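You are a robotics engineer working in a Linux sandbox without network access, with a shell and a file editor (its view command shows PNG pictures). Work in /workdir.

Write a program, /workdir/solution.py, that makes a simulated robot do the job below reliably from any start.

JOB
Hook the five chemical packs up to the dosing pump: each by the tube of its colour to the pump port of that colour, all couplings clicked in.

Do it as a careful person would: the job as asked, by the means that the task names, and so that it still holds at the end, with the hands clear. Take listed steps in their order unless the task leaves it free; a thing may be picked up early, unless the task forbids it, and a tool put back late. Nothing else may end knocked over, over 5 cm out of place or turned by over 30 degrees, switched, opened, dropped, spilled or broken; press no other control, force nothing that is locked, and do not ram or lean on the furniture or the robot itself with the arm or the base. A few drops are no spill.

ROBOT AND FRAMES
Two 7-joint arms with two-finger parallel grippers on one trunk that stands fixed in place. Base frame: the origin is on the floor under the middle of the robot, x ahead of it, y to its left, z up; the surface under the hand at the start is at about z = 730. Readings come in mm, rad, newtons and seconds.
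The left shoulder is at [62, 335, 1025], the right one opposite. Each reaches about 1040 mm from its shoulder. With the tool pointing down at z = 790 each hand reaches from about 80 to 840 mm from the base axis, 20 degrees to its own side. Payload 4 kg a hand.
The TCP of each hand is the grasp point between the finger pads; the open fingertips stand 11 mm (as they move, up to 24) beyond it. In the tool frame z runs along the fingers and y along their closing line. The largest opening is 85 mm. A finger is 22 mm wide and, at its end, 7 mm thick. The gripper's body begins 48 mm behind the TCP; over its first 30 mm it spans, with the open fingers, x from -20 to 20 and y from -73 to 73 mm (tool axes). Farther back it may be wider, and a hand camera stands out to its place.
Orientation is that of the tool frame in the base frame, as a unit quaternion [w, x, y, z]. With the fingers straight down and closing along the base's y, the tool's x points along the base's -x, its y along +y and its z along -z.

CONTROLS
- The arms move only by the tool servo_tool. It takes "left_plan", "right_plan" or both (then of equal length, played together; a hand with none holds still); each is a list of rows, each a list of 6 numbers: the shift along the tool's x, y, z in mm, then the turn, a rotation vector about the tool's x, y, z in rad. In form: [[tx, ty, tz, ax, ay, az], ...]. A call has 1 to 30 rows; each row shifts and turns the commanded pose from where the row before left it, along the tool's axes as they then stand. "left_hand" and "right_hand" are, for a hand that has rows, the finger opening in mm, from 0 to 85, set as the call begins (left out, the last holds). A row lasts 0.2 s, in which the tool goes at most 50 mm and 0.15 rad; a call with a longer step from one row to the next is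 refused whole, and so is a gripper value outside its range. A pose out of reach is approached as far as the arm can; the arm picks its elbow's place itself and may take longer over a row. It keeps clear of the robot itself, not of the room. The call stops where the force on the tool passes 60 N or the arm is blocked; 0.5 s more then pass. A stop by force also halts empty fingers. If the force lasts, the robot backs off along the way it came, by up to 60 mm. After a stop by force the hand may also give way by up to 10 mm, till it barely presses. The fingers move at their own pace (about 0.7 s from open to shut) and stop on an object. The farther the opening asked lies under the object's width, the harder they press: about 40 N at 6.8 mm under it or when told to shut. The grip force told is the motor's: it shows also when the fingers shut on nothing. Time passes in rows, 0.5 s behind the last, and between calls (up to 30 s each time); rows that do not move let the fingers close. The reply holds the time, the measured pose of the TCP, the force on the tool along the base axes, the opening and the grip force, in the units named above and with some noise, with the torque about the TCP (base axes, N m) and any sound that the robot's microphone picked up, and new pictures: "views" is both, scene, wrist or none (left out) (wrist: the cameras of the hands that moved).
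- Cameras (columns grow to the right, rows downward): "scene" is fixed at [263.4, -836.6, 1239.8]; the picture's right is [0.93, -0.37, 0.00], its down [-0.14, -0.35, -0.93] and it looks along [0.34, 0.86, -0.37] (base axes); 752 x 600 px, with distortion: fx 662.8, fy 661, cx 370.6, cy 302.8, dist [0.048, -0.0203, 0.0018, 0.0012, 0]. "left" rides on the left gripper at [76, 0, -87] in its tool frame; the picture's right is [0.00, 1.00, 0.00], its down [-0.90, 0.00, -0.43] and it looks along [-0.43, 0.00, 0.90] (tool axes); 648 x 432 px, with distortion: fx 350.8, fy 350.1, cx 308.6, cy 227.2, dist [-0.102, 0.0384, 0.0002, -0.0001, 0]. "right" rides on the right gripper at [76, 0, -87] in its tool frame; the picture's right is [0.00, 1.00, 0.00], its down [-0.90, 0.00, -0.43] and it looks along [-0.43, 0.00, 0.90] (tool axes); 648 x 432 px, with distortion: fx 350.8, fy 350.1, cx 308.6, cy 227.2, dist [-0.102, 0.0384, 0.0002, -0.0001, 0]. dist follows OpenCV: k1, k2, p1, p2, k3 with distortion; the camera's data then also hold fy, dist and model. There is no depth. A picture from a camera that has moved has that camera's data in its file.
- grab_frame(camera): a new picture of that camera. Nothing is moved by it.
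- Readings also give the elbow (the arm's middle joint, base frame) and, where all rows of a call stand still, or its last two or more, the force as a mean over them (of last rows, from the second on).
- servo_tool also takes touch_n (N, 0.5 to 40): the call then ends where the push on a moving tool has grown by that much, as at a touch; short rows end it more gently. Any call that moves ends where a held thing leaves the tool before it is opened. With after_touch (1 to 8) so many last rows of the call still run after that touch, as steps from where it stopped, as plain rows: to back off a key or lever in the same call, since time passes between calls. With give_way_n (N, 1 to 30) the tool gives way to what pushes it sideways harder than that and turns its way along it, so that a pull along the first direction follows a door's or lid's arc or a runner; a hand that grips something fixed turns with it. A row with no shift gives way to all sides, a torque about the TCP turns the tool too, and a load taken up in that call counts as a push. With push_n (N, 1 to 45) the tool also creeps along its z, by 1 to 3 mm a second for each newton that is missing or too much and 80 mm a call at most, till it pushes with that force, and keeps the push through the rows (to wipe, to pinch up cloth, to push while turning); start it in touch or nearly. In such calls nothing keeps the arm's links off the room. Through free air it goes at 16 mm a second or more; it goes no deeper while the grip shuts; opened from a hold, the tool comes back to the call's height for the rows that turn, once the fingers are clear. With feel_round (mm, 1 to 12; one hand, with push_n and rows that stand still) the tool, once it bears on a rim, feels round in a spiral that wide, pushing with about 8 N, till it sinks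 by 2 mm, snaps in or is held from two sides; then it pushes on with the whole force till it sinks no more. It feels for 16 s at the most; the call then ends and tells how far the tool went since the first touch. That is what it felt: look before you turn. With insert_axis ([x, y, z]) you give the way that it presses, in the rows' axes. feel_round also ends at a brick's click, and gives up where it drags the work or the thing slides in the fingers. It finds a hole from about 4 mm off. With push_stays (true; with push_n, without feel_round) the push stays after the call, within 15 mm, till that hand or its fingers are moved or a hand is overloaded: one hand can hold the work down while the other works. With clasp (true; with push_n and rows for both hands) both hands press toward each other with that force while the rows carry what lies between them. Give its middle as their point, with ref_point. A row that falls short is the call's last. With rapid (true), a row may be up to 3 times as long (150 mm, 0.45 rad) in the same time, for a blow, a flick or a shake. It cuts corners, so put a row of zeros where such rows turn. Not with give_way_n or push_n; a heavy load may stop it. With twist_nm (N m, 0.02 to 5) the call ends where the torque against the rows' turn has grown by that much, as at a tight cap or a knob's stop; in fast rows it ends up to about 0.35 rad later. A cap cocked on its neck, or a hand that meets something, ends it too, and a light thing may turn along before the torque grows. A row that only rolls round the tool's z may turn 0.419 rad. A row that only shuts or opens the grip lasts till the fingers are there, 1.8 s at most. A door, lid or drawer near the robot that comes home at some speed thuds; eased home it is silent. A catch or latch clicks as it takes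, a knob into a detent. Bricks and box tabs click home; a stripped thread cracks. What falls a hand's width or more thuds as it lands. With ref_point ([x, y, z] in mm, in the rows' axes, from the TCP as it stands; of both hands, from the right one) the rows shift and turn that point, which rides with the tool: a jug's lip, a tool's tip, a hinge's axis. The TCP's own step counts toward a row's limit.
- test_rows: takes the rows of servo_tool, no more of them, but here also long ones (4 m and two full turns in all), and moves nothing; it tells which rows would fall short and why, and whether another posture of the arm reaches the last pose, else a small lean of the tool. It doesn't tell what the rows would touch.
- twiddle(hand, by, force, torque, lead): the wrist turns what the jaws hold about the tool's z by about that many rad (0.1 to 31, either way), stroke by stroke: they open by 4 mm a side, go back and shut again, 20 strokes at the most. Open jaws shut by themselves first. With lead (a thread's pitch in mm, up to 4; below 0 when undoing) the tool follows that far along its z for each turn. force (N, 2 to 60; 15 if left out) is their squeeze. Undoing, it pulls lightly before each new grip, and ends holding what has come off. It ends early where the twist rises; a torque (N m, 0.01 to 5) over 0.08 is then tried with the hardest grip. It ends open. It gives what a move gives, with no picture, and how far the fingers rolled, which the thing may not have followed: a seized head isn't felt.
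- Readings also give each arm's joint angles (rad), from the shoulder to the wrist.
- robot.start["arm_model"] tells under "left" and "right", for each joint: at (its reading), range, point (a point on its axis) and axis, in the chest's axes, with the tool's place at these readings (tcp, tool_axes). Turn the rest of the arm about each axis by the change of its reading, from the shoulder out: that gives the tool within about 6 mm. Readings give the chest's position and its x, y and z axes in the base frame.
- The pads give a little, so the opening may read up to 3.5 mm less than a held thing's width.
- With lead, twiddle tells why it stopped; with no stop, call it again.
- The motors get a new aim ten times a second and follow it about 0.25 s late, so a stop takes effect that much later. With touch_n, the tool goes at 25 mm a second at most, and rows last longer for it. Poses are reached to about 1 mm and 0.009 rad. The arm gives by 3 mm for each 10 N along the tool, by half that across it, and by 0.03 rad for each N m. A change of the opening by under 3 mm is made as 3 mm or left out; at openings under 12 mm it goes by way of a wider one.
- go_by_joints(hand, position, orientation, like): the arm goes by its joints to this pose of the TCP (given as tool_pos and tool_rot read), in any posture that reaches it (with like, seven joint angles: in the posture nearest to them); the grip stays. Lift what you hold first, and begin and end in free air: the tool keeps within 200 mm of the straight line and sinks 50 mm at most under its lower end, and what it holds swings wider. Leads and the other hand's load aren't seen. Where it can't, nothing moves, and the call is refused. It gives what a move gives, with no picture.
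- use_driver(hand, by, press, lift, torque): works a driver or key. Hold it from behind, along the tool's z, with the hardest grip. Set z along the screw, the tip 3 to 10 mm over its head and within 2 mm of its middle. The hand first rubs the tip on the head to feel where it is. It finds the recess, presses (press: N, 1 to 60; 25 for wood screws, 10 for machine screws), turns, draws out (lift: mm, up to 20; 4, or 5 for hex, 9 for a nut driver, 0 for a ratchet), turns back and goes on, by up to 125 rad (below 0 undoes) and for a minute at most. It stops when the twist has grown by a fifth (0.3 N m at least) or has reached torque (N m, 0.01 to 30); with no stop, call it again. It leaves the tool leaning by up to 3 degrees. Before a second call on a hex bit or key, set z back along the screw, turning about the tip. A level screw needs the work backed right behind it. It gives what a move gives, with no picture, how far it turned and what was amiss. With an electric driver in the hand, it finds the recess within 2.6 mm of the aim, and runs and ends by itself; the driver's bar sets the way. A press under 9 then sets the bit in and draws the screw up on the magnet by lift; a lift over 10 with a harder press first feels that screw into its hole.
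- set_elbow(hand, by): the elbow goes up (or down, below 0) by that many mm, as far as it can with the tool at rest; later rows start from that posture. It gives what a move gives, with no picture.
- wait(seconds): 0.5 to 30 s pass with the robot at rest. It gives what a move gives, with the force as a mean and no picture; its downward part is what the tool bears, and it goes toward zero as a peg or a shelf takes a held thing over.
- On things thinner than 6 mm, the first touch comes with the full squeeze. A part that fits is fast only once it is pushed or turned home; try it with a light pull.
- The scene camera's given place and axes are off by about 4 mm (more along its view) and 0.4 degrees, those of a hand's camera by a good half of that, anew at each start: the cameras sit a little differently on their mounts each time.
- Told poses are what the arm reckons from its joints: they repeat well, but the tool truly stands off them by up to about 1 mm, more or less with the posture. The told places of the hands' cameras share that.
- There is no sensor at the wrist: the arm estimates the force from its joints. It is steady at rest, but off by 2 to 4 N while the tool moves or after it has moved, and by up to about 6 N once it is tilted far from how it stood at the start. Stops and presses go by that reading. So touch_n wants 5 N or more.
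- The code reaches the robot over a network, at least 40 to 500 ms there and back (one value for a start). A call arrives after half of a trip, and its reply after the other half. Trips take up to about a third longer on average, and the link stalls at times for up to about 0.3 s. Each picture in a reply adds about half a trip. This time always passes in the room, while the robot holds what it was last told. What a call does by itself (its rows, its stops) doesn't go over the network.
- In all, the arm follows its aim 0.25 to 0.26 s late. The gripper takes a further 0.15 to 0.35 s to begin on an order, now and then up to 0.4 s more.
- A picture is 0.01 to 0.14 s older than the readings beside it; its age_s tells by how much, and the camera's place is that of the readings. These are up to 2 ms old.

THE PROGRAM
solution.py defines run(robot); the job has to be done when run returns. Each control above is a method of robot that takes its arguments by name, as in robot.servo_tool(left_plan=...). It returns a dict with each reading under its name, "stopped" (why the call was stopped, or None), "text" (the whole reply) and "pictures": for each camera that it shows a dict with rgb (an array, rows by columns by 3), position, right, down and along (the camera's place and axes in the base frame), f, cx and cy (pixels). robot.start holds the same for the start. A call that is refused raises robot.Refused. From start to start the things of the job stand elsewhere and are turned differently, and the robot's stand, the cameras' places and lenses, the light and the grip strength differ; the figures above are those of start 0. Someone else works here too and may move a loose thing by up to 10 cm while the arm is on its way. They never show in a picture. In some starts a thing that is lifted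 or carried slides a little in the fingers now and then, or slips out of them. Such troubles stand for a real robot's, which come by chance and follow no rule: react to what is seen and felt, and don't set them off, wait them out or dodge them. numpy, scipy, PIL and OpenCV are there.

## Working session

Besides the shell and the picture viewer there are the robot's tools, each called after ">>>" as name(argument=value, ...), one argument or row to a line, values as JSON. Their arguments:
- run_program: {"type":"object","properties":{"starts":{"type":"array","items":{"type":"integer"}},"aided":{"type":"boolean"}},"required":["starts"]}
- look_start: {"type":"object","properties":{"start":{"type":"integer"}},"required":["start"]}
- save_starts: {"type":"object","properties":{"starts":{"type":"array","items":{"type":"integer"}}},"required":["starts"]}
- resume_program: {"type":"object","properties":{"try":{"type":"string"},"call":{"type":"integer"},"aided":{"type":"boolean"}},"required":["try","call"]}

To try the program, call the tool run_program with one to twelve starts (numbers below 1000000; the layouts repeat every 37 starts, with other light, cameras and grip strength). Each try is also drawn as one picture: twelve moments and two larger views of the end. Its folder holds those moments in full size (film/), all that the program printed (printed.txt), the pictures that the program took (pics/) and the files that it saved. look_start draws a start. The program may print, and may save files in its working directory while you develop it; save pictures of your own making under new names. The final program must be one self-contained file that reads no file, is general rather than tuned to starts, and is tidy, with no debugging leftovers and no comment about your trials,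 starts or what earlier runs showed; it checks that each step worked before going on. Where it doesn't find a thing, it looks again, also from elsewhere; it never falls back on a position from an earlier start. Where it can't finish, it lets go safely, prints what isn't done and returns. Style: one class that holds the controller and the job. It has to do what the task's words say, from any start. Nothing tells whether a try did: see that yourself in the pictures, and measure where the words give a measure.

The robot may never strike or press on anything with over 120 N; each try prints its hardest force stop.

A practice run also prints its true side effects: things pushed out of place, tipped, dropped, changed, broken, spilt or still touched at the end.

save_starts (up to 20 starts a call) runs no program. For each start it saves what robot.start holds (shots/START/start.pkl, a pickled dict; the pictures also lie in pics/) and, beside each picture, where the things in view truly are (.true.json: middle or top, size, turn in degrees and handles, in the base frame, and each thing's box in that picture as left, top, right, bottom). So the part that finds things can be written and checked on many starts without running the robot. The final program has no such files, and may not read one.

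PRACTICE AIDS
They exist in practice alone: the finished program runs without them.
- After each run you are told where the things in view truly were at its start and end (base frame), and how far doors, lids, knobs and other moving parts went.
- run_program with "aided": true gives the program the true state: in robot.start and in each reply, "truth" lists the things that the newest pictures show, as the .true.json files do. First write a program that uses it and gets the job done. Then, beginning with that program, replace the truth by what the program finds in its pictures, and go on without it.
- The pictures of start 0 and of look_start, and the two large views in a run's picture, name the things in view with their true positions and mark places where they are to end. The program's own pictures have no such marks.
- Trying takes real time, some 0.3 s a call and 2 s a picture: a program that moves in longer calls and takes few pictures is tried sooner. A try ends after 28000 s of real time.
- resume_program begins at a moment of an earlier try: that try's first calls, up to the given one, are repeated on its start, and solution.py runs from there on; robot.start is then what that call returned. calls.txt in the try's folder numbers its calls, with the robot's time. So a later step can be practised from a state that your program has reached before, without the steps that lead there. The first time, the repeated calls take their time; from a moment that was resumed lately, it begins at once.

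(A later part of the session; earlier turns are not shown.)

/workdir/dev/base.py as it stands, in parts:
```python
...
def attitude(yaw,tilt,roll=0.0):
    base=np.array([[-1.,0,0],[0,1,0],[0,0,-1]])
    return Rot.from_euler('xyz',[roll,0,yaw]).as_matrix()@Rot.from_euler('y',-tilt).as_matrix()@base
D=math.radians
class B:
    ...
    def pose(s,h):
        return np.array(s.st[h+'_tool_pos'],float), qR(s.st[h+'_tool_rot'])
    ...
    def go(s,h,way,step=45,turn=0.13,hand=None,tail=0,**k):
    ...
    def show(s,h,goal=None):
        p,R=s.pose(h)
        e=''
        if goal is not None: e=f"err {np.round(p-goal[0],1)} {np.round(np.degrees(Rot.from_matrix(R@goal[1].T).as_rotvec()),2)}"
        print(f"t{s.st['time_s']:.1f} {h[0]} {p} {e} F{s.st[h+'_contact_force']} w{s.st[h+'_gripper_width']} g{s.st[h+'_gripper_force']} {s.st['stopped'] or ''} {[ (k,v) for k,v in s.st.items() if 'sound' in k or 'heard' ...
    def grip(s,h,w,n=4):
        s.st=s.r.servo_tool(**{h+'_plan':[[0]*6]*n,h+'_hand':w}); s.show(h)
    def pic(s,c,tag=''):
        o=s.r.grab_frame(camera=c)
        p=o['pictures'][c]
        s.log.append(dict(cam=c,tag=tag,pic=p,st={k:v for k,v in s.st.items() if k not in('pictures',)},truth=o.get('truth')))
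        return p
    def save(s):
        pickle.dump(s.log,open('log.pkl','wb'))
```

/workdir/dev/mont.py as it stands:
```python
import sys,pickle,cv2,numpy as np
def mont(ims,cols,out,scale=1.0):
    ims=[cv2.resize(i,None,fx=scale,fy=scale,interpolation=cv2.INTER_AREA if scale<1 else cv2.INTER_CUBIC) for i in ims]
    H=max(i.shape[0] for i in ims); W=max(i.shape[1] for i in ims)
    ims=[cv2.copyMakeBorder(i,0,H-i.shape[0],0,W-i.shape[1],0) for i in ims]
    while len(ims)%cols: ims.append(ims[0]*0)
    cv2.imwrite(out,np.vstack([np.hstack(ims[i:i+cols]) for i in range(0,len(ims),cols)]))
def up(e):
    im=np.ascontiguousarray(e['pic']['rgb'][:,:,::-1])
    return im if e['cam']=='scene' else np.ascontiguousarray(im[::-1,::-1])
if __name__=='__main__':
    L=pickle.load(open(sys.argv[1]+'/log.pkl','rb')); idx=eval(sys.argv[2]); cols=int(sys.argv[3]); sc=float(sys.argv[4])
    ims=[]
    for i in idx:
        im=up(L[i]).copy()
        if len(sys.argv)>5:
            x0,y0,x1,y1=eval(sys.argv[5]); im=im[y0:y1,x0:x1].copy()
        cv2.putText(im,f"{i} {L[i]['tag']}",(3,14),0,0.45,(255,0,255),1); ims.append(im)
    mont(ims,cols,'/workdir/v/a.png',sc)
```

View /workdir/v/a.png

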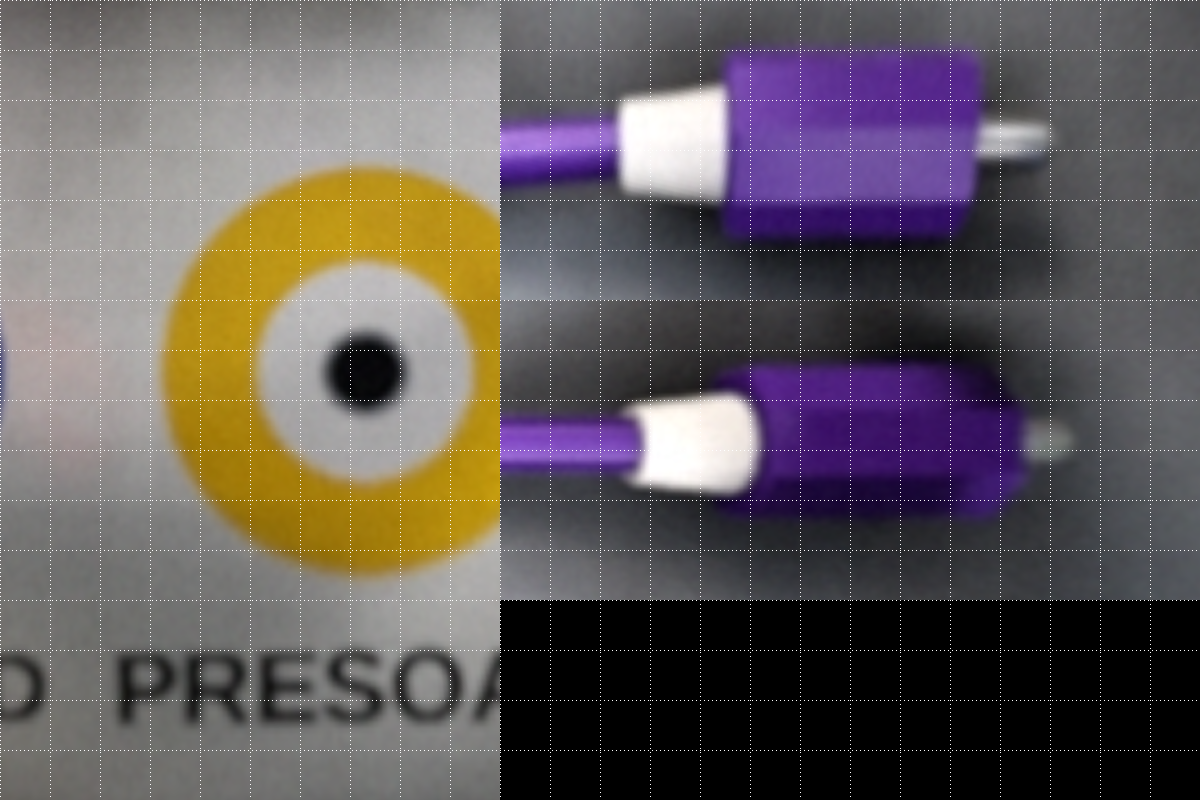

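```bash
cd /workdir; cat > dev/e2.py <<'E'
def things(s,n):
    return [t for t in s.st.get('truth',[]) if n in t['name']]
def run(robot):
    s=B(robot); h='right'; T=D(24)
    try:
        c=np.array([603.,-119,737.5]); yaw=D(-16); a=np.array([np.cos(yaw),np.sin(yaw),0])
        R=attitude(yaw,T); z=R[:,2]
        tip=c+a*0.5; tip[2]=730+1.2+11*np.sin(T)
        g=tip-24*z
        s.go(h,[(g+[0,0,60],R)],hand=40); s.go(h,[(g+[0,0,15],R)],tail=2); s.pic(h,'pre')
        s.go(h,[(g,R)],step=5,tail=2); s.pic(h,'down')
        s.grip(h,0,6); s.pic(h,'grip')
        p0,R0=s.pose(h)
        body=R0.T@(c+a*1.0-p0); print('body in tool',body)
        s.go(h,[(g+[0,0,38],R)]); s.pic(h,'lift')
        R=attitude(D(1),T); port=np.array([673.3,-105.3,775.0]); a=np.array([np.cos(D(1)),np.sin(D(1)),0])
        at=lambda d: port-a*(12+d)-R@body
        s.go(h,[(at(25),R)],tail=2); s.go(h,[(at(12),R)],tail=2); s.pic(h,'front')
        l='left'
        s.go(l,[((560,60,850),attitude(D(-60),D(30))),((620,0,800),attitude(D(-65),D(30)))]); s.pic(l,'side')
        for i in range(16):
            s.st=robot.servo_tool(right_plan=[[*map(float,R.T@a*1.0),0,0,0]]+[[0]*6]*2); s.show(h)
            t=s.st['text'].split('\n'); 
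            if not t[-1].startswith('chest'): print(t[-1])
            if i%4==3: s.pic(l,'side'); print(s.log[-1]['truth'] and [(t['name'],t['centre'],t['yaw']) for t in s.log[-1]['truth'] if 'pump' in t['name'] or 'purple c' in t['name']])
        s.pic(h,'in')
    finally:
        s.save()
E
cat dev/base.py dev/e2.py > solution.py
```

```text
(no output)
```

>>> run_program(
  starts=[3],
  aided=true,
)

```text
start 3: the program ran to its end; ended at 44 s after 35 calls; force stops 1, the hardest at 60 N; side effects: cf purple tube a is still touched; picture: runs/004_start3/film.png
truly, at the start (base frame, mm): red tube middle [455.0, 53.0, 733.0]; red coupling middle [607.0, 39.0, 737.0], turned 63.0 degrees; red coupling middle [578.0, -18.0, 737.0], turned 63.0 degrees; yellow tube middle [455.0, -276.0, 733.0]; yellow coupling middle [602.0, -295.0, 737.0], turned 70.0 degrees; yellow coupling middle [581.0, -355.0, 737.0], turned 70.0 degrees; green tube middle [479.0, 328.0, 733.0]; green coupling middle [625.0, 302.0, 737.0], turned 67.0 degrees; green coupling middle [601.0, 243.0, 737.0], turned 67.0 degrees; blue tube middle [414.0, 165.0, 733.0]; blue coupling middle [558.0, 132.0, 737.0], turned 65.0 degrees; blue coupling middle [531.0, 74.0, 737.0], turned 65.0 degrees; purple tube middle [455.0, -110.0, 733.0]; purple coupling middle [603.0, -119.0, 737.0], turned 74.0 degrees; purple coupling middle [586.0, -181.0, 737.0], turned 74.0 degrees; delimer pack middle [742.0, 170.0, 810.0], turned -90.0 degrees
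truly, at the end (base frame, mm): red tube middle [455.0, 53.0, 733.0]; red coupling middle [607.0, 39.0, 737.0], turned 63.0 degrees; red coupling middle [578.0, -18.0, 737.0], turned 63.0 degrees; yellow tube middle [455.0, -276.0, 733.0]; yellow coupling middle [602.0, -295.0, 737.0], turned 70.0 degrees; yellow coupling middle [581.0, -355.0, 737.0], turned 70.0 degrees; green tube middle [479.0, 328.0, 733.0]; green coupling middle [625.0, 302.0, 737.0], turned 67.0 degrees; green coupling middle [601.0, 243.0, 737.0], turned 67.0 degrees; blue tube middle [414.0, 165.0, 733.0]; blue coupling middle [558.0, 132.0, 737.0], turned 65.0 degrees; blue coupling middle [531.0, 74.0, 737.0], turned 65.0 degrees; purple tube middle [499.0, -107.0, 743.0]; purple coupling middle [659.0, -105.0, 774.0], turned 91.0 degrees; purple coupling middle [608.0, -198.0, 737.0], turned 70.0 degrees; dosing pump middle [735.0, -61.0, 815.0], turned -92.0 degrees
.8 g36.8  
t18.3 l [618.7   3.8 810.9] err [-1.3  3.8 10.9] [ 0.19 -1.54  1.41] F[-1.7, 3.4, -0.9] w85.1 g0.1 stopped in row 12 (left hand): the force on the tool passed its limit at 60 N (the readings are from after the stop); the commanded pose is now the measured one 
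t20.2 r [ 639.4 -105.2  794. ]  F[-2.0, 2.3, -0.4] w14.8 g36.7  
stops so far: 1, the hardest at 60 N
t21.6 r [ 640.4 -105.4  794.2]  F[-1.7, 2.6, -1.1] w14.8 g37.2  
stops so far: 1, the hardest at 60 N
t23.1 r [ 641.5 -105.3  794.2]  F[-1.4, 2.4, -0.6] w14.8 g36.6  
stops so far: 1, the hardest at 60 N
t24.5 r [ 642.  -104.7  794.2]  F[-1.9, 3.0, -1.0] w14.8 g36.5  
stops so far: 1, the hardest at 60 N
[('purple coupling', [652.0, -104.0, 775.0], 91.0), ('purple coupling', [603.0, -194.0, 737.0], 72.0), ('dosing pump', [733.0, -61.0, 815.0], -93.0)]
t26.3 r [ 643.6 -105.5  794.4]  F[-2.4, 2.7, -0.2] w14.8 g36.3  
stops so far: 1, the hardest at 60 N
t27.8 r [ 644.2 -105.2  794.1]  F[-2.0, 2.7, -0.6] w14.8 g36.9  
stops so far: 1, the hardest at 60 N
t29.2 r [ 645.  -104.7  794.1]  F[-1.4, 2.7, -0.5] w14.8 g36.7  
stops so far: 1, the hardest at 60 N
t30.6 r [ 646.3 -105.3  794.2]  F[-0.6, 3.2, -1.6] w14.8 g36.4  
stops so far: 1, the hardest at 60 N
[('purple coupling', [656.0, -105.0, 775.0], 91.0), ('purple coupling', [606.0, -196.0, 737.0], 71.0), ('dosing pump', [733.0, -61.0, 815.0], -93.0)]
t32.4 r [ 646.7 -104.8  794.3]  F[-1.7, 2.8, -1.5] w14.8 g36.4  
stops so far: 1, the hardest at 60 N
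t33.8 r [ 646.8 -104.8  794.3]  F[-3.3, 3.2, -1.2] w14.8 g37.0  
stops so far: 1, the hardest at 60 N
t35.2 r [ 646.8 -104.8  794.3]  F[-5.2, 2.5, -0.4] w14.8 g36.2  
stops so far: 1, the hardest at 60 N
t36.6 r [ 646.9 -104.8  794.3]  F[-7.1, 1.9, 0.4] w14.8 g36.8  
stops so far: 1, the hardest at 60 N
[('purple coupling', [657.0, -104.0, 775.0], 91.0), ('purple coupling', [607.0, -196.0, 737.0], 71.0), ('dosing pump', [733.0, -61.0, 815.0], -93.0)]
t38.5 r [ 647.  -104.9  794.3]  F[-9.3, 2.1, 1.1] w14.8 g36.9  
stops so far: 1, the hardest at 60 N
t39.9 r [ 648.2 -104.9  794.2]  F[-9.0, 1.5, 0.2] w14.8 g37.1  
stops so far: 1, the hardest at 60 N
t41.3 r [ 649.7 -105.   793.7]  F[-8.5, 2.2, 0.3] w14.8 g36.8  
stops so far: 1, the hardest at 60 N
t42.7 r [ 649.7 -105.   793.8]  F[-8.6, 2.0, -0.4] w14.8 g36.0  
stops so far: 1, the hardest at 60 N
[('purple coupling', [659.0, -105.0, 774.0], 91.0), ('purple coupling', [608.0, -198.0, 737.0], 70.0), ('dosing pump', [735.0, -61.0, 815.0], -92.0)]
```

```bash
cd /workdir; head -9 runs/004_start3/printed.txt | cut -c1-200; python3 dev/mont.py runs/004_start3 "[1,2,3,4,5,7,9,10]" 2 1
```

```text
t2.5 r [ 594.5 -116.9  817.9] err [ 0.4 -0.5  0.3] [0.02 0.22 0.01] F[-1.7, 1.4, -0.4] w40.0 g0.0  
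t4.1 r [ 594.  -116.6  772.4] err [-0.1 -0.2 -0.2] [ 0.18 -0.28  0.06] F[-0.4, 1.9, -1.2] w40.0 g0.0  
t6.4 r [ 594.  -116.2  757.1] err [-0.1  0.2 -0.5] [-0.33  0.16 -0.05] F[0.3, 1.3, -1.3] w39.6 g0.1  
t9.4 r [ 594.2 -116.1  757.3]  F[0.3, 1.3, -1.2] w14.8 g37.1  
body in tool [-1.3468051  -0.27102909 22.26026868]
t10.8 r [ 594.  -116.9  795.9] err [-0.1 -0.5  0.3] [-0.23 -0.11 -0.15] F[0.7, 1.6, -1.9] w14.8 g36.2  
t13.0 r [ 626.  -105.6  795.2] err [-0.   0.3  0.4] [0.48 0.24 0.04] F[0.2, 1.6, -0.8] w14.8 g37.3  
t14.4 r [ 638.6 -105.3  794.1] err [-0.4  0.3 -0.7] [-0.32 -0.24 -0.02] F[-0.5, 1.5, -1.5] w14.8 g36.8  
t18.3 l [618.7   3.8 810.9] err [-1.3  3.8 10.9] [ 0.19 -1.54  1.41] F[-1.7, 3.4, -0.9] w85.1 g0.1 stopped in row 12 (left hand): the force on the tool passed its limit at 60 N (the readings are from 
```

View /workdir/v/a.png

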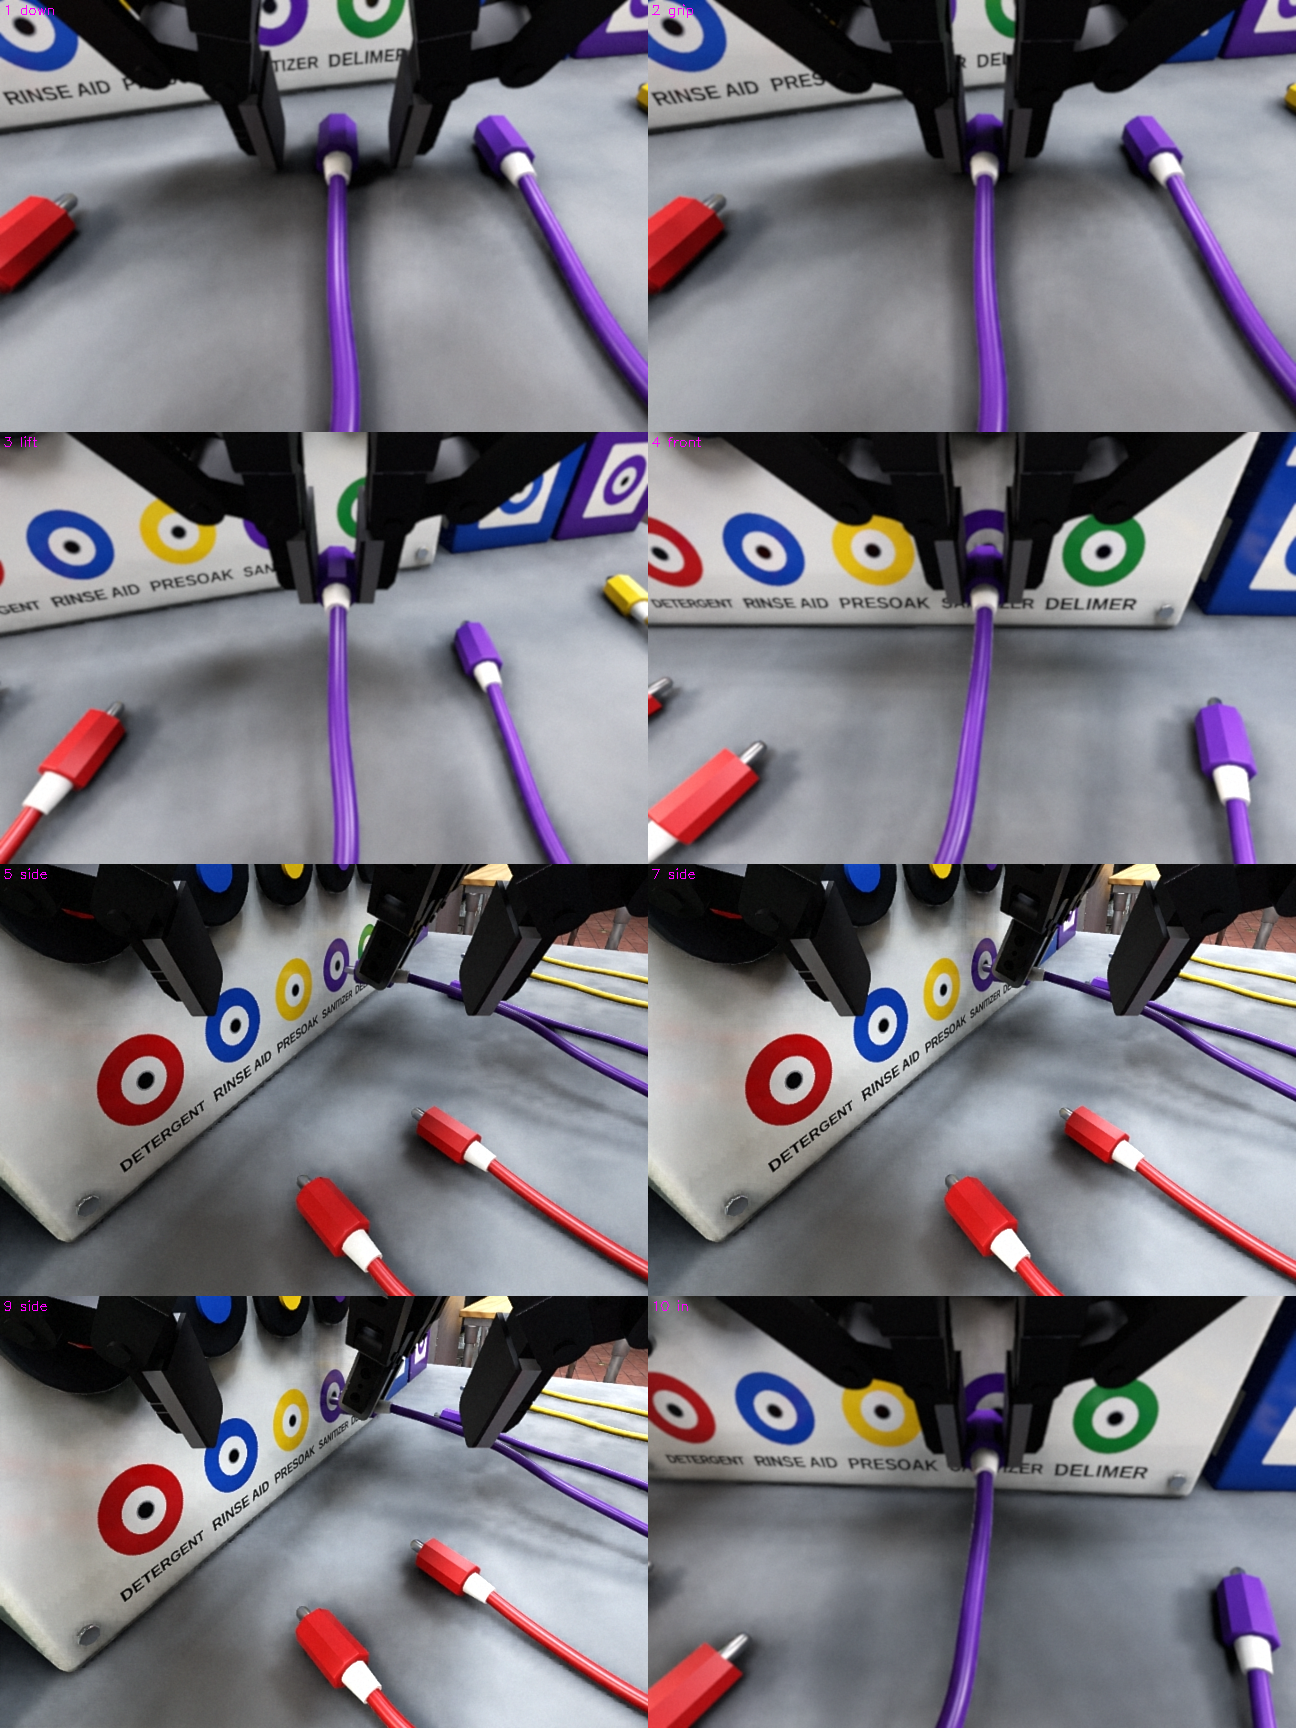

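View /workdir/runs/004_start3/film.png

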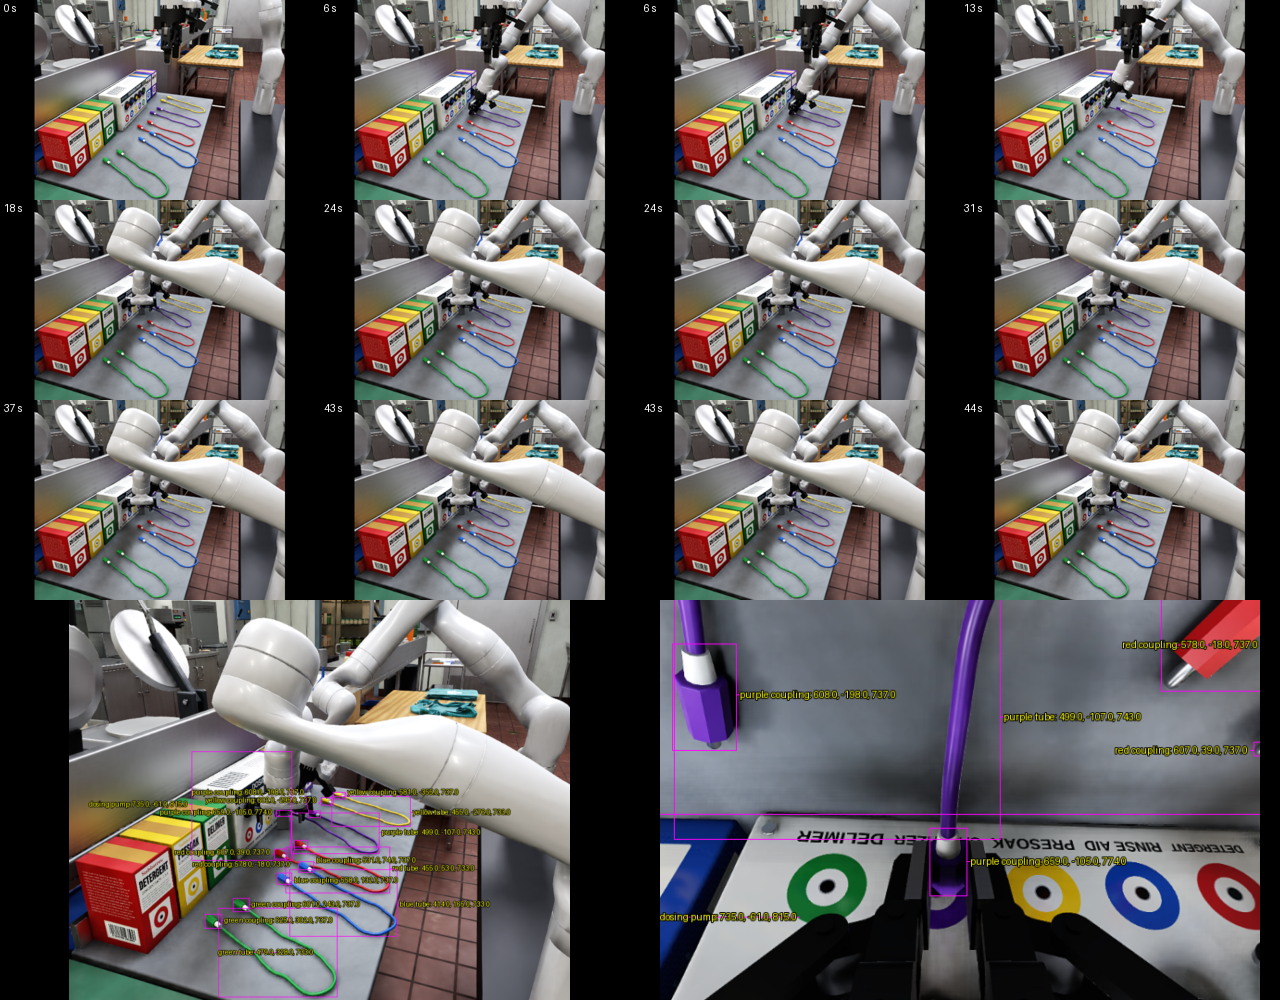

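```bash
cd /workdir; python3 - <<'E'
s=open('dev/e2.py').read()
i=s.index("        l='left'"); j=s.index("    finally")
s=s[:i]+'''        def extra():
            t=s.st['text'].split('\\n'); k=[i for i,x in enumerate(t) if x.startswith('chest axes')][0]
            if t[k+1:]: print('   >>',t[k+1:], set(s.st)-set(robot.start))
        def tr():
            s.pic(h,'in'); print([(t['name'],t['centre'],t['yaw'],t['tilt']) for t in s.log[-1]['truth'] if 'pump' in t['name'] or 'purple c' in t['name']])
        for i in range(22):
            s.st=robot.servo_tool(right_plan=[[*map(float,R.T@a*1.0),0,0,0]]+[[0]*6]*2); s.show(h); extra()
            if i%7==0: tr()
        for i in range(8):
            s.st=robot.servo_tool(right_plan=[[*map(float,R.T@a*-1.5),0,0,0]]+[[0]*6]*2); s.show(h); extra()
        tr()
'''+s[j:]
open('dev/e3.py','w').write(s)
E
cat dev/base.py dev/e3.py > solution.py
```

```text
(no output)
```

>>> run_program(
  starts=[3],
  aided=true,
)

```text
start 3: the program ran to its end; ended at 59 s after 47 calls; force stops 0; side effects: cf purple tube a is still touched; picture: runs/005_start3/film.png
truly, at the start (base frame, mm): red tube middle [455.0, 53.0, 733.0]; red coupling middle [607.0, 39.0, 737.0], turned 63.0 degrees; red coupling middle [578.0, -18.0, 737.0], turned 63.0 degrees; yellow tube middle [455.0, -276.0, 733.0]; yellow coupling middle [602.0, -295.0, 737.0], turned 70.0 degrees; yellow coupling middle [581.0, -355.0, 737.0], turned 70.0 degrees; green tube middle [479.0, 328.0, 733.0]; green coupling middle [625.0, 302.0, 737.0], turned 67.0 degrees; green coupling middle [601.0, 243.0, 737.0], turned 67.0 degrees; blue tube middle [414.0, 165.0, 733.0]; blue coupling middle [558.0, 132.0, 737.0], turned 65.0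 degrees; blue coupling middle [531.0, 74.0, 737.0], turned 65.0 degrees; purple tube middle [455.0, -110.0, 733.0]; purple coupling middle [603.0, -119.0, 737.0], turned 74.0 degrees; purple coupling middle [586.0, -181.0, 737.0], turned 74.0 degrees; delimer pack middle [742.0, 170.0, 810.0], turned -90.0 degrees
truly, at the end (base frame, mm): red tube middle [455.0, 53.0, 733.0]; red coupling middle [607.0, 39.0, 737.0], turned 63.0 degrees; red coupling middle [578.0, -18.0, 737.0], turned 63.0 degrees; yellow tube middle [455.0, -276.0, 733.0]; yellow coupling middle [602.0, -295.0, 737.0], turned 70.0 degrees; yellow coupling middle [581.0, -355.0, 737.0], turned 70.0 degrees; green tube middle [479.0, 328.0, 733.0]; green coupling middle [625.0, 302.0, 737.0], turned 67.0 degrees; green coupling middle [601.0, 243.0, 737.0], turned 67.0 degrees; blue tube middle [414.0, 165.0, 733.0]; blue coupling middle [558.0, 132.0, 737.0], turned 65.0 degrees; blue coupling middle [531.0, 74.0, 737.0], turned 65.0 degrees; purple tube middle [500.0, -108.0, 742.0]; purple coupling middle [660.0, -106.0, 775.0], turned 91.0 degrees; purple coupling middle [609.0, -199.0, 737.0], turned 70.0 degrees; dosing pump middle [724.0, -55.0, 815.0], turned -89.0 degrees
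8 g36.9  
t22.2 r [ 641.4 -106.5  794.7]  F[-5.5, -2.1, 0.8] w14.8 g36.7  
t23.6 r [ 642.1 -106.6  794.7]  F[-5.8, -1.9, 0.8] w14.8 g36.7  
t25.1 r [ 642.5 -106.6  794.7]  F[-7.7, -2.1, 1.3] w14.8 g37.0  
t26.5 r [ 642.5 -106.6  794.8]  F[-8.4, -2.3, 1.5] w14.8 g36.2  
[('purple coupling', [652.0, -106.0, 775.0], 91.0, 90), ('purple coupling', [604.0, -194.0, 737.0], 72.0, 90), ('dosing pump', [723.0, -55.0, 815.0], -89.0, 0)]
t28.3 r [ 642.5 -106.6  794.8]  F[-10.7, -2.0, 2.2] w14.8 g37.1  
t29.7 r [ 642.5 -106.2  794.8]  F[-12.2, -2.5, 2.9] w14.8 g37.1  
t31.1 r [ 644.2 -106.3  794.6]  F[-12.1, -3.0, 3.5] w14.8 g37.0  
t32.5 r [ 644.3 -106.3  794.6]  F[-12.8, -2.8, 3.7] w14.8 g36.5  
t33.9 r [ 644.6 -106.3  794.7]  F[-14.6, -3.1, 4.4] w14.8 g36.8  
t35.3 r [ 645.1 -106.3  794.7]  F[-16.3, -2.5, 5.0] w14.8 g36.8  
t36.8 r [ 645.2 -106.3  794.7]  F[-16.7, -2.6, 5.2] w14.8 g37.0  
[('purple coupling', [655.0, -106.0, 775.0], 91.0, 90), ('purple coupling', [605.0, -196.0, 737.0], 71.0, 90), ('dosing pump', [723.0, -55.0, 815.0], -89.0, 0)]
t38.6 r [ 645.6 -106.2  794.7]  F[-18.2, -3.4, 6.1] w14.8 g37.2  
t40.0 r [ 649.5 -106.3  794.8]  F[-12.6, -2.8, 4.8] w14.8 g36.4  [('heard', 'snap')]
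   >> ['heard: snap'] {'heard', 'right_mean force', "right joints allow a turn about the tool's z of", 'left_mean force'}
t41.4 r [ 649.5 -106.3  794.8]  F[-14.5, -3.2, 5.7] w14.8 g37.1  
t42.8 r [ 649.6 -106.3  794.8]  F[-16.7, -3.1, 6.3] w14.8 g36.8  
t44.2 r [ 649.6 -106.2  794.8]  F[-18.7, -3.9, 7.0] w14.8 g36.6  
t45.6 r [ 650.3 -106.   794.7]  F[-19.1, -3.8, 7.8] w14.8 g37.0  
t47.1 r [ 651.1 -106.1  794.6]  F[-18.7, -3.5, 7.2] w14.8 g37.2  
[('purple coupling', [660.0, -106.0, 775.0], 91.0, 90), ('purple coupling', [609.0, -199.0, 737.0], 70.0, 90), ('dosing pump', [724.0, -55.0, 815.0], -89.0, 0)]
t49.0 r [ 651.  -106.2  794.5]  F[-16.4, -2.5, 6.4] w14.8 g36.9  
t50.4 r [ 651.  -106.2  794.5]  F[-14.2, -2.6, 5.7] w14.8 g36.6  
t51.8 r [ 651.  -106.2  794.4]  F[-10.5, -1.1, 4.3] w14.8 g36.7  
t53.3 r [ 650.9 -106.2  794.4]  F[-8.4, -1.1, 3.7] w14.8 g36.7  
t54.6 r [ 650.9 -106.3  794.3]  F[-6.6, -0.5, 3.1] w14.8 g36.9  
t56.1 r [ 650.8 -106.3  794.2]  F[-2.5, 0.0, 1.7] w14.8 g36.8  
t57.6 r [ 650.7 -106.3  794.2]  F[0.4, -0.4, 0.7] w14.8 g36.8  
t58.9 r [ 650.6 -106.3  794.1]  F[4.6, -0.1, -0.8] w14.8 g36.7  
[('purple coupling', [660.0, -106.0, 775.0], 91.0, 91), ('purple coupling', [609.0, -199.0, 737.0], 70.0, 90), ('dosing pump', [724.0, -55.0, 815.0], -89.0, 0)]
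```

```bash
cd /workdir; cat > dev/e4.py <<'E'
def run(robot):
    s=B(robot); h='right'; T=D(24)
    try:
        s.go(h,[((730,-300,1030),attitude(0,D(-5)))]); s.pic(h,'top')
        s.go(h,[((860,-330,990),attitude(0,D(-20)))]); s.pic(h,'top')
        s.go(h,[((600,-300,1000),attitude(0,T)),((600,-330,850),attitude(0,T))]); s.pic(h,'packs')
        c=np.array([586.,-181,737.5]); yaw=D(-16); a=np.array([np.cos(yaw),np.sin(yaw),0])
        R=attitude(yaw,T); z=R[:,2]
        tip=c+a*0.5; tip[2]=730+1.2+11*np.sin(T)
        g=tip-24*z
        s.go(h,[(g+[0,0,60],R)],hand=40); s.go(h,[(g+[0,0,15],R)],tail=2)
        s.go(h,[(g,R)],step=5,tail=2)
        s.grip(h,0,6)
        p0,R0=s.pose(h)
        body=R0.T@(c+a*1.0-p0); print('body in tool',body)
        s.go(h,[(g+[0,0,38],R)])
        R=attitude(D(0),T); port=np.array([686,-270,775.0]); a=np.array([1.,0,0])
        at=lambda d: port-a*(12+d)-R@body
        s.go(h,[(at(45),R)],tail=2); s.pic(h,'front'); s.go(h,[(at(12),R)],tail=2); s.pic(h,'front')
        def tr():
            s.pic(h,'in'); print([(t['name'],t['centre'],t['yaw'],t['tilt']) for t in s.log[-1]['truth'] if 'pack' in t['name'] or 'purple c' in t['name']])
        for i in range(24):
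            s.st=robot.servo_tool(right_plan=[[*map(float,R.T@a*2.0),0,0,0]]+[[0]*6]*2); s.show(h)
            if i%7==0: tr()
            if s.st[h+'_contact_force'][0]<-30: break
        tr()
    finally:
        s.save()
E
cat dev/base.py dev/e4.py > solution.py
```

```text
(no output)
```

>>> run_program(
  starts=[3],
  aided=true,
)

```text
start 3: the program ran to its end; ended at 48 s after 35 calls; force stops 0; side effects: cf purple tube b is still touched; picture: runs/006_start3/film.png
truly, at the start (base frame, mm): red tube middle [455.0, 53.0, 733.0]; red coupling middle [607.0, 39.0, 737.0], turned 63.0 degrees; red coupling middle [578.0, -18.0, 737.0], turned 63.0 degrees; yellow tube middle [455.0, -276.0, 733.0]; yellow coupling middle [602.0, -295.0, 737.0], turned 70.0 degrees; yellow coupling middle [581.0, -355.0, 737.0], turned 70.0 degrees; green tube middle [479.0, 328.0, 733.0]; green coupling middle [625.0, 302.0, 737.0], turned 67.0 degrees; green coupling middle [601.0, 243.0, 737.0], turned 67.0 degrees; blue tube middle [414.0, 165.0, 733.0]; blue coupling middle [558.0, 132.0, 737.0], turned 65.0 degrees; blue coupling middle [531.0, 74.0, 737.0], turned 65.0 degrees; purple tube middle [455.0, -110.0, 733.0]; purple coupling middle [603.0, -119.0, 737.0], turned 74.0 degrees; purple coupling middle [586.0, -181.0, 737.0], turned 74.0 degrees; delimer pack middle [742.0, 170.0, 810.0], turned -90.0 degrees
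truly, at the end (base frame, mm): red tube middle [455.0, 53.0, 733.0]; red coupling middle [607.0, 39.0, 737.0], turned 63.0 degrees; red coupling middle [578.0, -18.0, 737.0], turned 63.0 degrees; yellow tube middle [455.0, -277.0, 733.0]; yellow coupling middle [602.0, -295.0, 737.0], turned 70.0 degrees; yellow coupling middle [581.0, -355.0, 737.0], turned 70.0 degrees; green tube middle [479.0, 328.0, 733.0]; green coupling middle [625.0, 302.0, 737.0], turned 67.0 degrees; green coupling middle [601.0, 243.0, 737.0], turned 67.0 degrees; blue tube middle [414.0, 165.0, 733.0]; blue coupling middle [558.0, 132.0, 737.0], turned 65.0 degrees; blue coupling middle [531.0, 74.0, 737.0], turned 65.0 degrees; purple tube middle [513.0, -229.0, 744.0]; purple coupling middle [620.0, -113.0, 737.0], turned 117.0 degrees; purple coupling middle [675.0, -269.0, 775.0], turned 90.0 degrees; rinse aid pack middle [743.0, -269.0, 810.0], turned -90.0 degrees
8] F[0.4, 1.4, -0.5] w85.1 g0.1  
t11.6 r [ 576.6 -178.6  816.8] err [-0.5 -0.2 -0.8] [0.17 0.2  0.39] F[-1.5, 1.9, -1.8] w40.0 g0.1  
t13.0 r [ 577.  -178.7  773.4] err [-0.1 -0.3  0.8] [-0.12 -0.12 -0.13] F[-0.3, 1.5, 0.1] w40.0 g0.1  
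t15.7 r [ 576.3 -177.4  757.2] err [-0.8  1.  -0.4] [-0.12 -0.12 -0.13] F[-1.7, 1.3, -0.9] w40.0 g0.1  
t18.3 r [ 576.4 -177.3  757.7]  F[-1.9, 2.1, 0.1] w14.8 g36.3  
body in tool [-1.99966727 -0.857948   23.03586762]
t19.4 r [ 576.8 -178.4  795.2] err [-0.3  0.  -0.4] [ 0.25  0.07 -0.05] F[-0.4, 1.7, -0.8] w14.8 g36.8  
t21.2 r [ 618.7 -270.   796. ] err [ 0.9 -0.9  0.8] [-0.14  0.23  0.09] F[-0.7, 1.8, -0.8] w14.8 g36.8  
t23.1 r [ 650.5 -268.8  795.4] err [-0.3  0.3  0.2] [ 0.11 -0.35  0.02] F[-0.9, 2.1, -1.0] w14.8 g36.6  
t24.9 r [ 652.9 -269.2  794.9]  F[-0.3, 2.1, -2.1] w14.8 g37.3  
[('purple coupling', [618.0, -114.0, 737.0], 114.0, 90), ('purple coupling', [663.0, -269.0, 775.0], 89.0, 91), ('rinse aid pack', [742.0, -270.0, 810.0], -90.0, 0)]
t26.8 r [ 654.6 -268.2  795.1]  F[0.2, 2.5, -2.6] w14.8 g36.9  
t28.2 r [ 655.9 -269.3  794.8]  F[-4.0, 1.6, -1.8] w14.8 g36.5  
t29.6 r [ 656.5 -268.9  794.9]  F[-5.0, 1.8, -2.4] w14.8 g36.9  
t31.0 r [ 657.6 -269.1  794.7]  F[-8.7, 1.3, 0.2] w14.8 g36.7  
t32.4 r [ 659.  -269.   794.8]  F[-10.4, 0.4, 0.0] w14.8 g37.1  
t33.8 r [ 659.3 -269.   794.9]  F[-12.1, 0.2, 0.5] w14.8 g37.0  
t35.2 r [ 660.  -269.   794.9]  F[-15.8, 0.7, 1.7] w14.8 g36.7  
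[('purple coupling', [619.0, -113.0, 737.0], 116.0, 90), ('purple coupling', [670.0, -269.0, 775.0], 90.0, 91), ('rinse aid pack', [743.0, -269.0, 810.0], -90.0, 0)]
t37.1 r [ 660.5 -269.   795. ]  F[-17.9, 0.6, 2.8] w14.8 g36.1  
t38.5 r [ 664.9 -269.2  795. ]  F[-12.4, -0.1, 2.2] w14.8 g37.0  [('heard', 'snap')]
t39.9 r [ 665.  -269.2  795.1]  F[-16.3, -0.7, 3.8] w14.8 g36.7  
t41.3 r [ 665.1 -269.2  795.1]  F[-20.3, -0.7, 5.5] w14.8 g36.7  
t42.7 r [ 665.2 -269.1  795.2]  F[-23.9, -1.4, 7.0] w14.8 g36.3  
t44.1 r [ 665.3 -269.2  795.2]  F[-28.0, -1.2, 8.2] w14.8 g36.4  
t45.5 r [ 665.4 -269.3  795. ]  F[-30.0, -1.7, 8.9] w14.8 g36.5  
[('purple coupling', [620.0, -113.0, 737.0], 117.0, 90), ('purple coupling', [675.0, -269.0, 775.0], 90.0, 90), ('rinse aid pack', [743.0, -269.0, 810.0], -90.0, 0)]
t47.6 r [ 665.7 -269.5  794.9]  F[-34.1, -1.1, 9.8] w14.8 g36.9  
[('purple coupling', [620.0, -113.0, 737.0], 117.0, 90), ('purple coupling', [675.0, -269.0, 775.0], 90.0, 91), ('rinse aid pack', [743.0, -269.0, 810.0], -90.0, 0)]
```

```bash
cd /workdir; python3 dev/mont.py runs/006_start3 "[0,1,3,4]" 2 1
```

```text
(no output)
```

View /workdir/v/a.png

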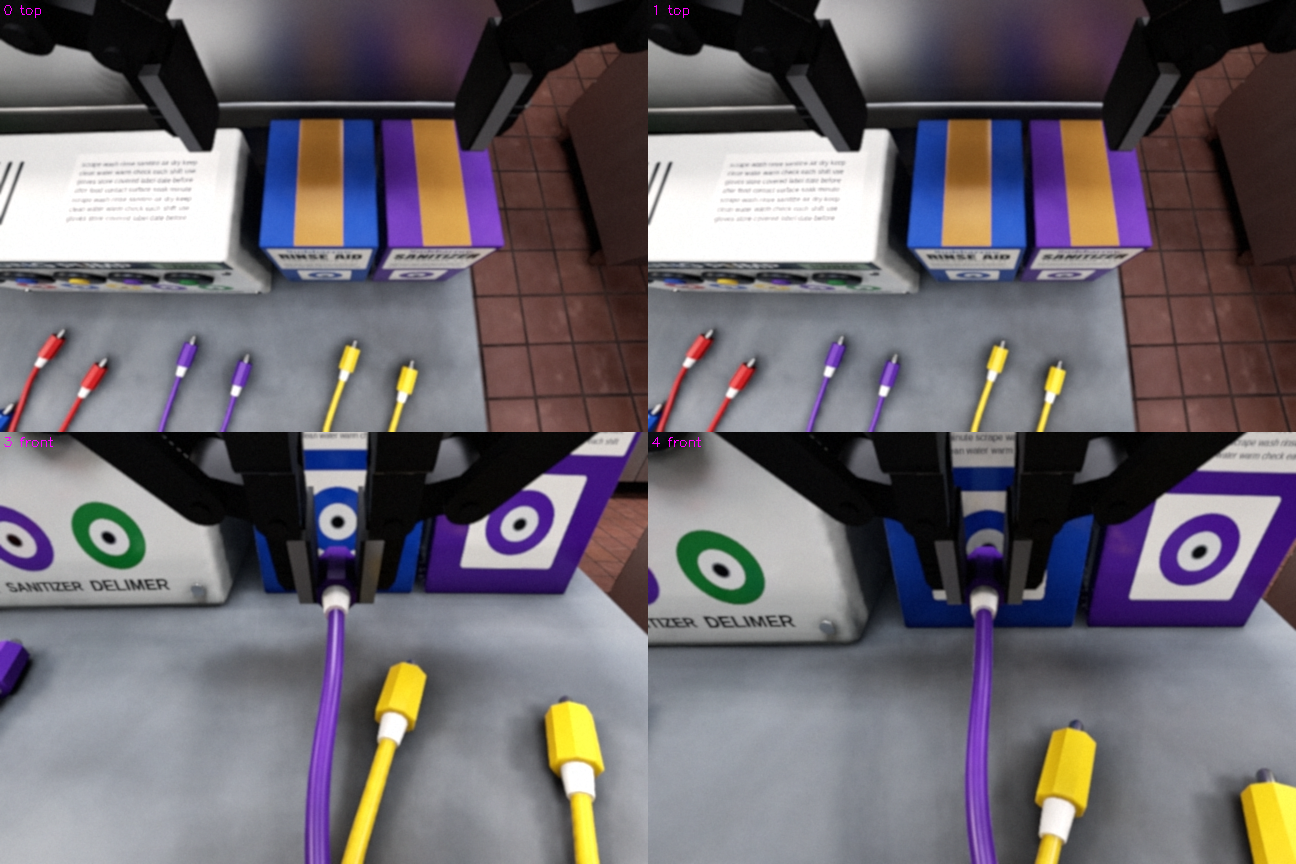

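```bash
cd /workdir; sed -n 14,20p runs/006_start3/calls.txt; cat > dev/e5.py <<'E'
def run(robot):
    s=B(robot); h='right'; T=D(24)
    p,R=s.pose(h); print(p)
    def mv(rows,**k):
        s.st=robot.servo_tool(right_plan=[[*map(float,R.T@np.array(r,float)),0,0,0] for r in rows],**k)
    z=[0,0,0]
    for off in [(0,0),(0,1.5),(0,-1.5),(0,2.5),(0,-2.5),(0,3.5),(0,-3.5),(1.5,0),(-1.5,0),(2.5,0),(-2.5,0),(3.5,0),(-3.5,0)]:
        mv([(-6,off[0],off[1]),(3,0,0),(3,0,0),z,z]); a=s.pose(h)[0]
        mv([(1,0,0)]*16+[z,z]); b=s.pose(h)[0]
        print(off,'from',a,'to',b,s.st['right_contact_force'],s.st.get('heard'),s.st['stopped'])
        mv([(-2,0,0)]*8+[(0,-off[0],-off[1]),z]); 
    s.pic(h); print([(t['name'],t['centre'],t['yaw'],t['tilt']) for t in s.log[-1]['truth'] if 'pack' in t['name'] or 'purple c' in t['name']])
E
cat dev/base.py dev/e5.py > solution.py
```

```text
14 23.1 s servo_tool
15 23.4 s grab_frame
16 24.9 s servo_tool
17 25.2 s grab_frame
18 26.8 s servo_tool
19 28.2 s servo_tool
20 29.6 s servo_tool
```

>>> resume_program(
  try="006_start3",
  call=17,
  aided=true,
)

```text
start 3: the program ran to its end; ended at 143 s after 40 calls; force stops 0; side effects: cf purple tube b is still touched; picture: runs/007_start3/film.png
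truly, at the start (base frame, mm): red tube middle [455.0, 53.0, 733.0]; red coupling middle [607.0, 39.0, 737.0], turned 63.0 degrees; red coupling middle [578.0, -18.0, 737.0], turned 63.0 degrees; yellow tube middle [455.0, -276.0, 733.0]; yellow coupling middle [602.0, -295.0, 737.0], turned 70.0 degrees; yellow coupling middle [581.0, -355.0, 737.0], turned 70.0 degrees; green tube middle [479.0, 328.0, 733.0]; green coupling middle [625.0, 302.0, 737.0], turned 67.0 degrees; green coupling middle [601.0, 243.0, 737.0], turned 67.0 degrees; blue tube middle [414.0, 165.0, 733.0]; blue coupling middle [558.0, 132.0, 737.0], turned 65.0 degrees; blue coupling middle [531.0, 74.0, 737.0], turned 65.0 degrees; purple tube middle [455.0, -110.0, 733.0]; purple coupling middle [603.0, -119.0, 737.0], turned 74.0 degrees; purple coupling middle [586.0, -181.0, 737.0], turned 74.0 degrees; delimer pack middle [742.0, 170.0, 810.0], turned -90.0 degrees
truly, at the end (base frame, mm): red tube middle [455.0, 53.0, 733.0]; red coupling middle [607.0, 39.0, 737.0], turned 63.0 degrees; red coupling middle [578.0, -18.0, 737.0], turned 63.0 degrees; yellow tube middle [455.0, -277.0, 733.0]; yellow coupling middle [602.0, -295.0, 737.0], turned 70.0 degrees; yellow coupling middle [581.0, -355.0, 737.0], turned 70.0 degrees; green tube middle [479.0, 328.0, 733.0]; green coupling middle [625.0, 302.0, 737.0], turned 67.0 degrees; green coupling middle [601.0, 243.0, 737.0], turned 67.0 degrees; blue tube middle [414.0, 165.0, 733.0]; blue coupling middle [558.0, 132.0, 737.0], turned 65.0 degrees; blue coupling middle [531.0, 74.0, 737.0], turned 65.0 degrees; purple tube middle [505.0, -233.0, 744.0]; purple coupling middle [618.0, -114.0, 737.0], turned 122.0 degrees;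 purple coupling middle [661.0, -268.0, 776.0], turned 90.0 degrees; rinse aid pack middle [743.0, -270.0, 810.0], turned -90.0 degrees
[ 652.9 -269.1  795.1]
(0, 0) from [ 652.6 -268.6  795.3] to [ 660.1 -268.9  795. ] [-16.1, 1.0, 4.0] None None
(0, 1.5) from [ 652.5 -268.4  796.6] to [ 660.2 -269.2  795.4] [-14.8, 0.4, 0.3] None None
(0, -1.5) from [ 652.7 -268.5  793.6] to [ 660.9 -269.1  795.3] [-17.8, 1.3, 4.3] None None
(0, 2.5) from [ 652.5 -268.4  797.5] to [ 660.7 -269.3  796. ] [-15.0, 0.5, 1.4] None None
(0, -2.5) from [ 652.  -268.6  792.7] to [ 656.5 -268.6  793.4] [-23.6, -0.4, 7.3] None None
(0, 3.5) from [ 651.9 -268.5  799.3] to [ 661.  -269.6  796.3] [-13.5, -0.1, -0.4] None None
(0, -3.5) from [ 652.1 -269.   792.5] to [ 656.4 -268.9  791.5] [-22.1, 0.9, 7.3] None None
(1.5, 0) from [ 651.8 -267.4  796.1] to [ 660.7 -269.4  796. ] [-12.7, -0.6, 4.1] None None
(-1.5, 0) from [ 651.6 -270.   795.4] to [ 660.6 -269.7  796. ] [-14.1, 3.0, 2.4] None None
(2.5, 0) from [ 651.7 -266.1  795.4] to [ 656.7 -267.1  795.3] [-19.8, -1.1, 4.9] None None
(-2.5, 0) from [ 651.2 -271.6  795.8] to [ 660.7 -269.8  796.1] [-13.3, 1.0, 2.2] None None
(3.5, 0) from [ 651.6 -264.9  795.5] to [ 656.6 -264.8  795.3] [-21.8, 1.1, 7.4] None None
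(-3.5, 0) from [ 651.2 -272.3  795.8] to [ 660.4 -270.   795.8] [-11.3, 3.7, 3.1] None None
[('purple coupling', [618.0, -114.0, 737.0], 122.0, 90), ('purple coupling', [660.0, -268.0, 776.0], 90.0, 89), ('rinse aid pack', [743.0, -270.0, 810.0], -90.0, 0)]
```

```bash
cd /workdir; cat > dev/e6.py <<'E'
def longrows(p,R,way):
    out=[]
    for q,Q in way:
        q=np.array(q,float); out.append([*map(float,R.T@(q-p)),*map(float,Rot.from_matrix(R.T@Q).as_rotvec())]); p,R=q,Q
    return out
def run(robot):
    s=B(robot); T=D(24)
    try:
        for h,sg in (('right',-1),('left',1)):
            s.go(h,[((560,-50+sg*250,1030),attitude(0,D(-18)))]); print(s.st[h+'_joint angles'],s.st[h+'_elbow'],s.st[h+" joints allow a turn about the tool's z of"])
        s.pic('right','survey'); s.pic('left','survey')
        p,R=s.pose('right')
        o=robot.test_rows(right_plan=longrows(p,R,[((600,-100,830),attitude(0,T)),((600,-100,760),attitude(0,T))])); print({k:v for k,v in o.items() if k!='truth'})
        o=robot.test_rows(right_plan=longrows(p,R,[((600,-400,830),attitude(0,T)),((600,-400,760),attitude(D(90),T)),((600,-400,760),attitude(D(0),T))])); print({k:v for k,v in o.items() if k!='truth'})
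        for h,sg in (('right',-1),('left',1)):
            p,R=s.pose(h)
            for x,y in ((500,450),(650,450),(500,250),(650,250),(500,50),(650,50),(500,-100),(650,-100)):
                r=''
                for yaw in (-120,-90,-70,-50,-30,0,30,50,70,90,120):
                    Q=attitude(D(yaw*-sg),T)
                    o=robot.test_rows(**{h+'_plan':longrows(p,R,[((x,y*sg,860),Q),((x,y*sg,758),Q)])})
                    r+=' ' +('ok' if 'short' not in o['text'] else '--')
                print(h,x,y*sg,r)
    finally:
        s.save()
E
cat dev/base.py dev/e6.py > solution.py
```

```text
(no output)
```

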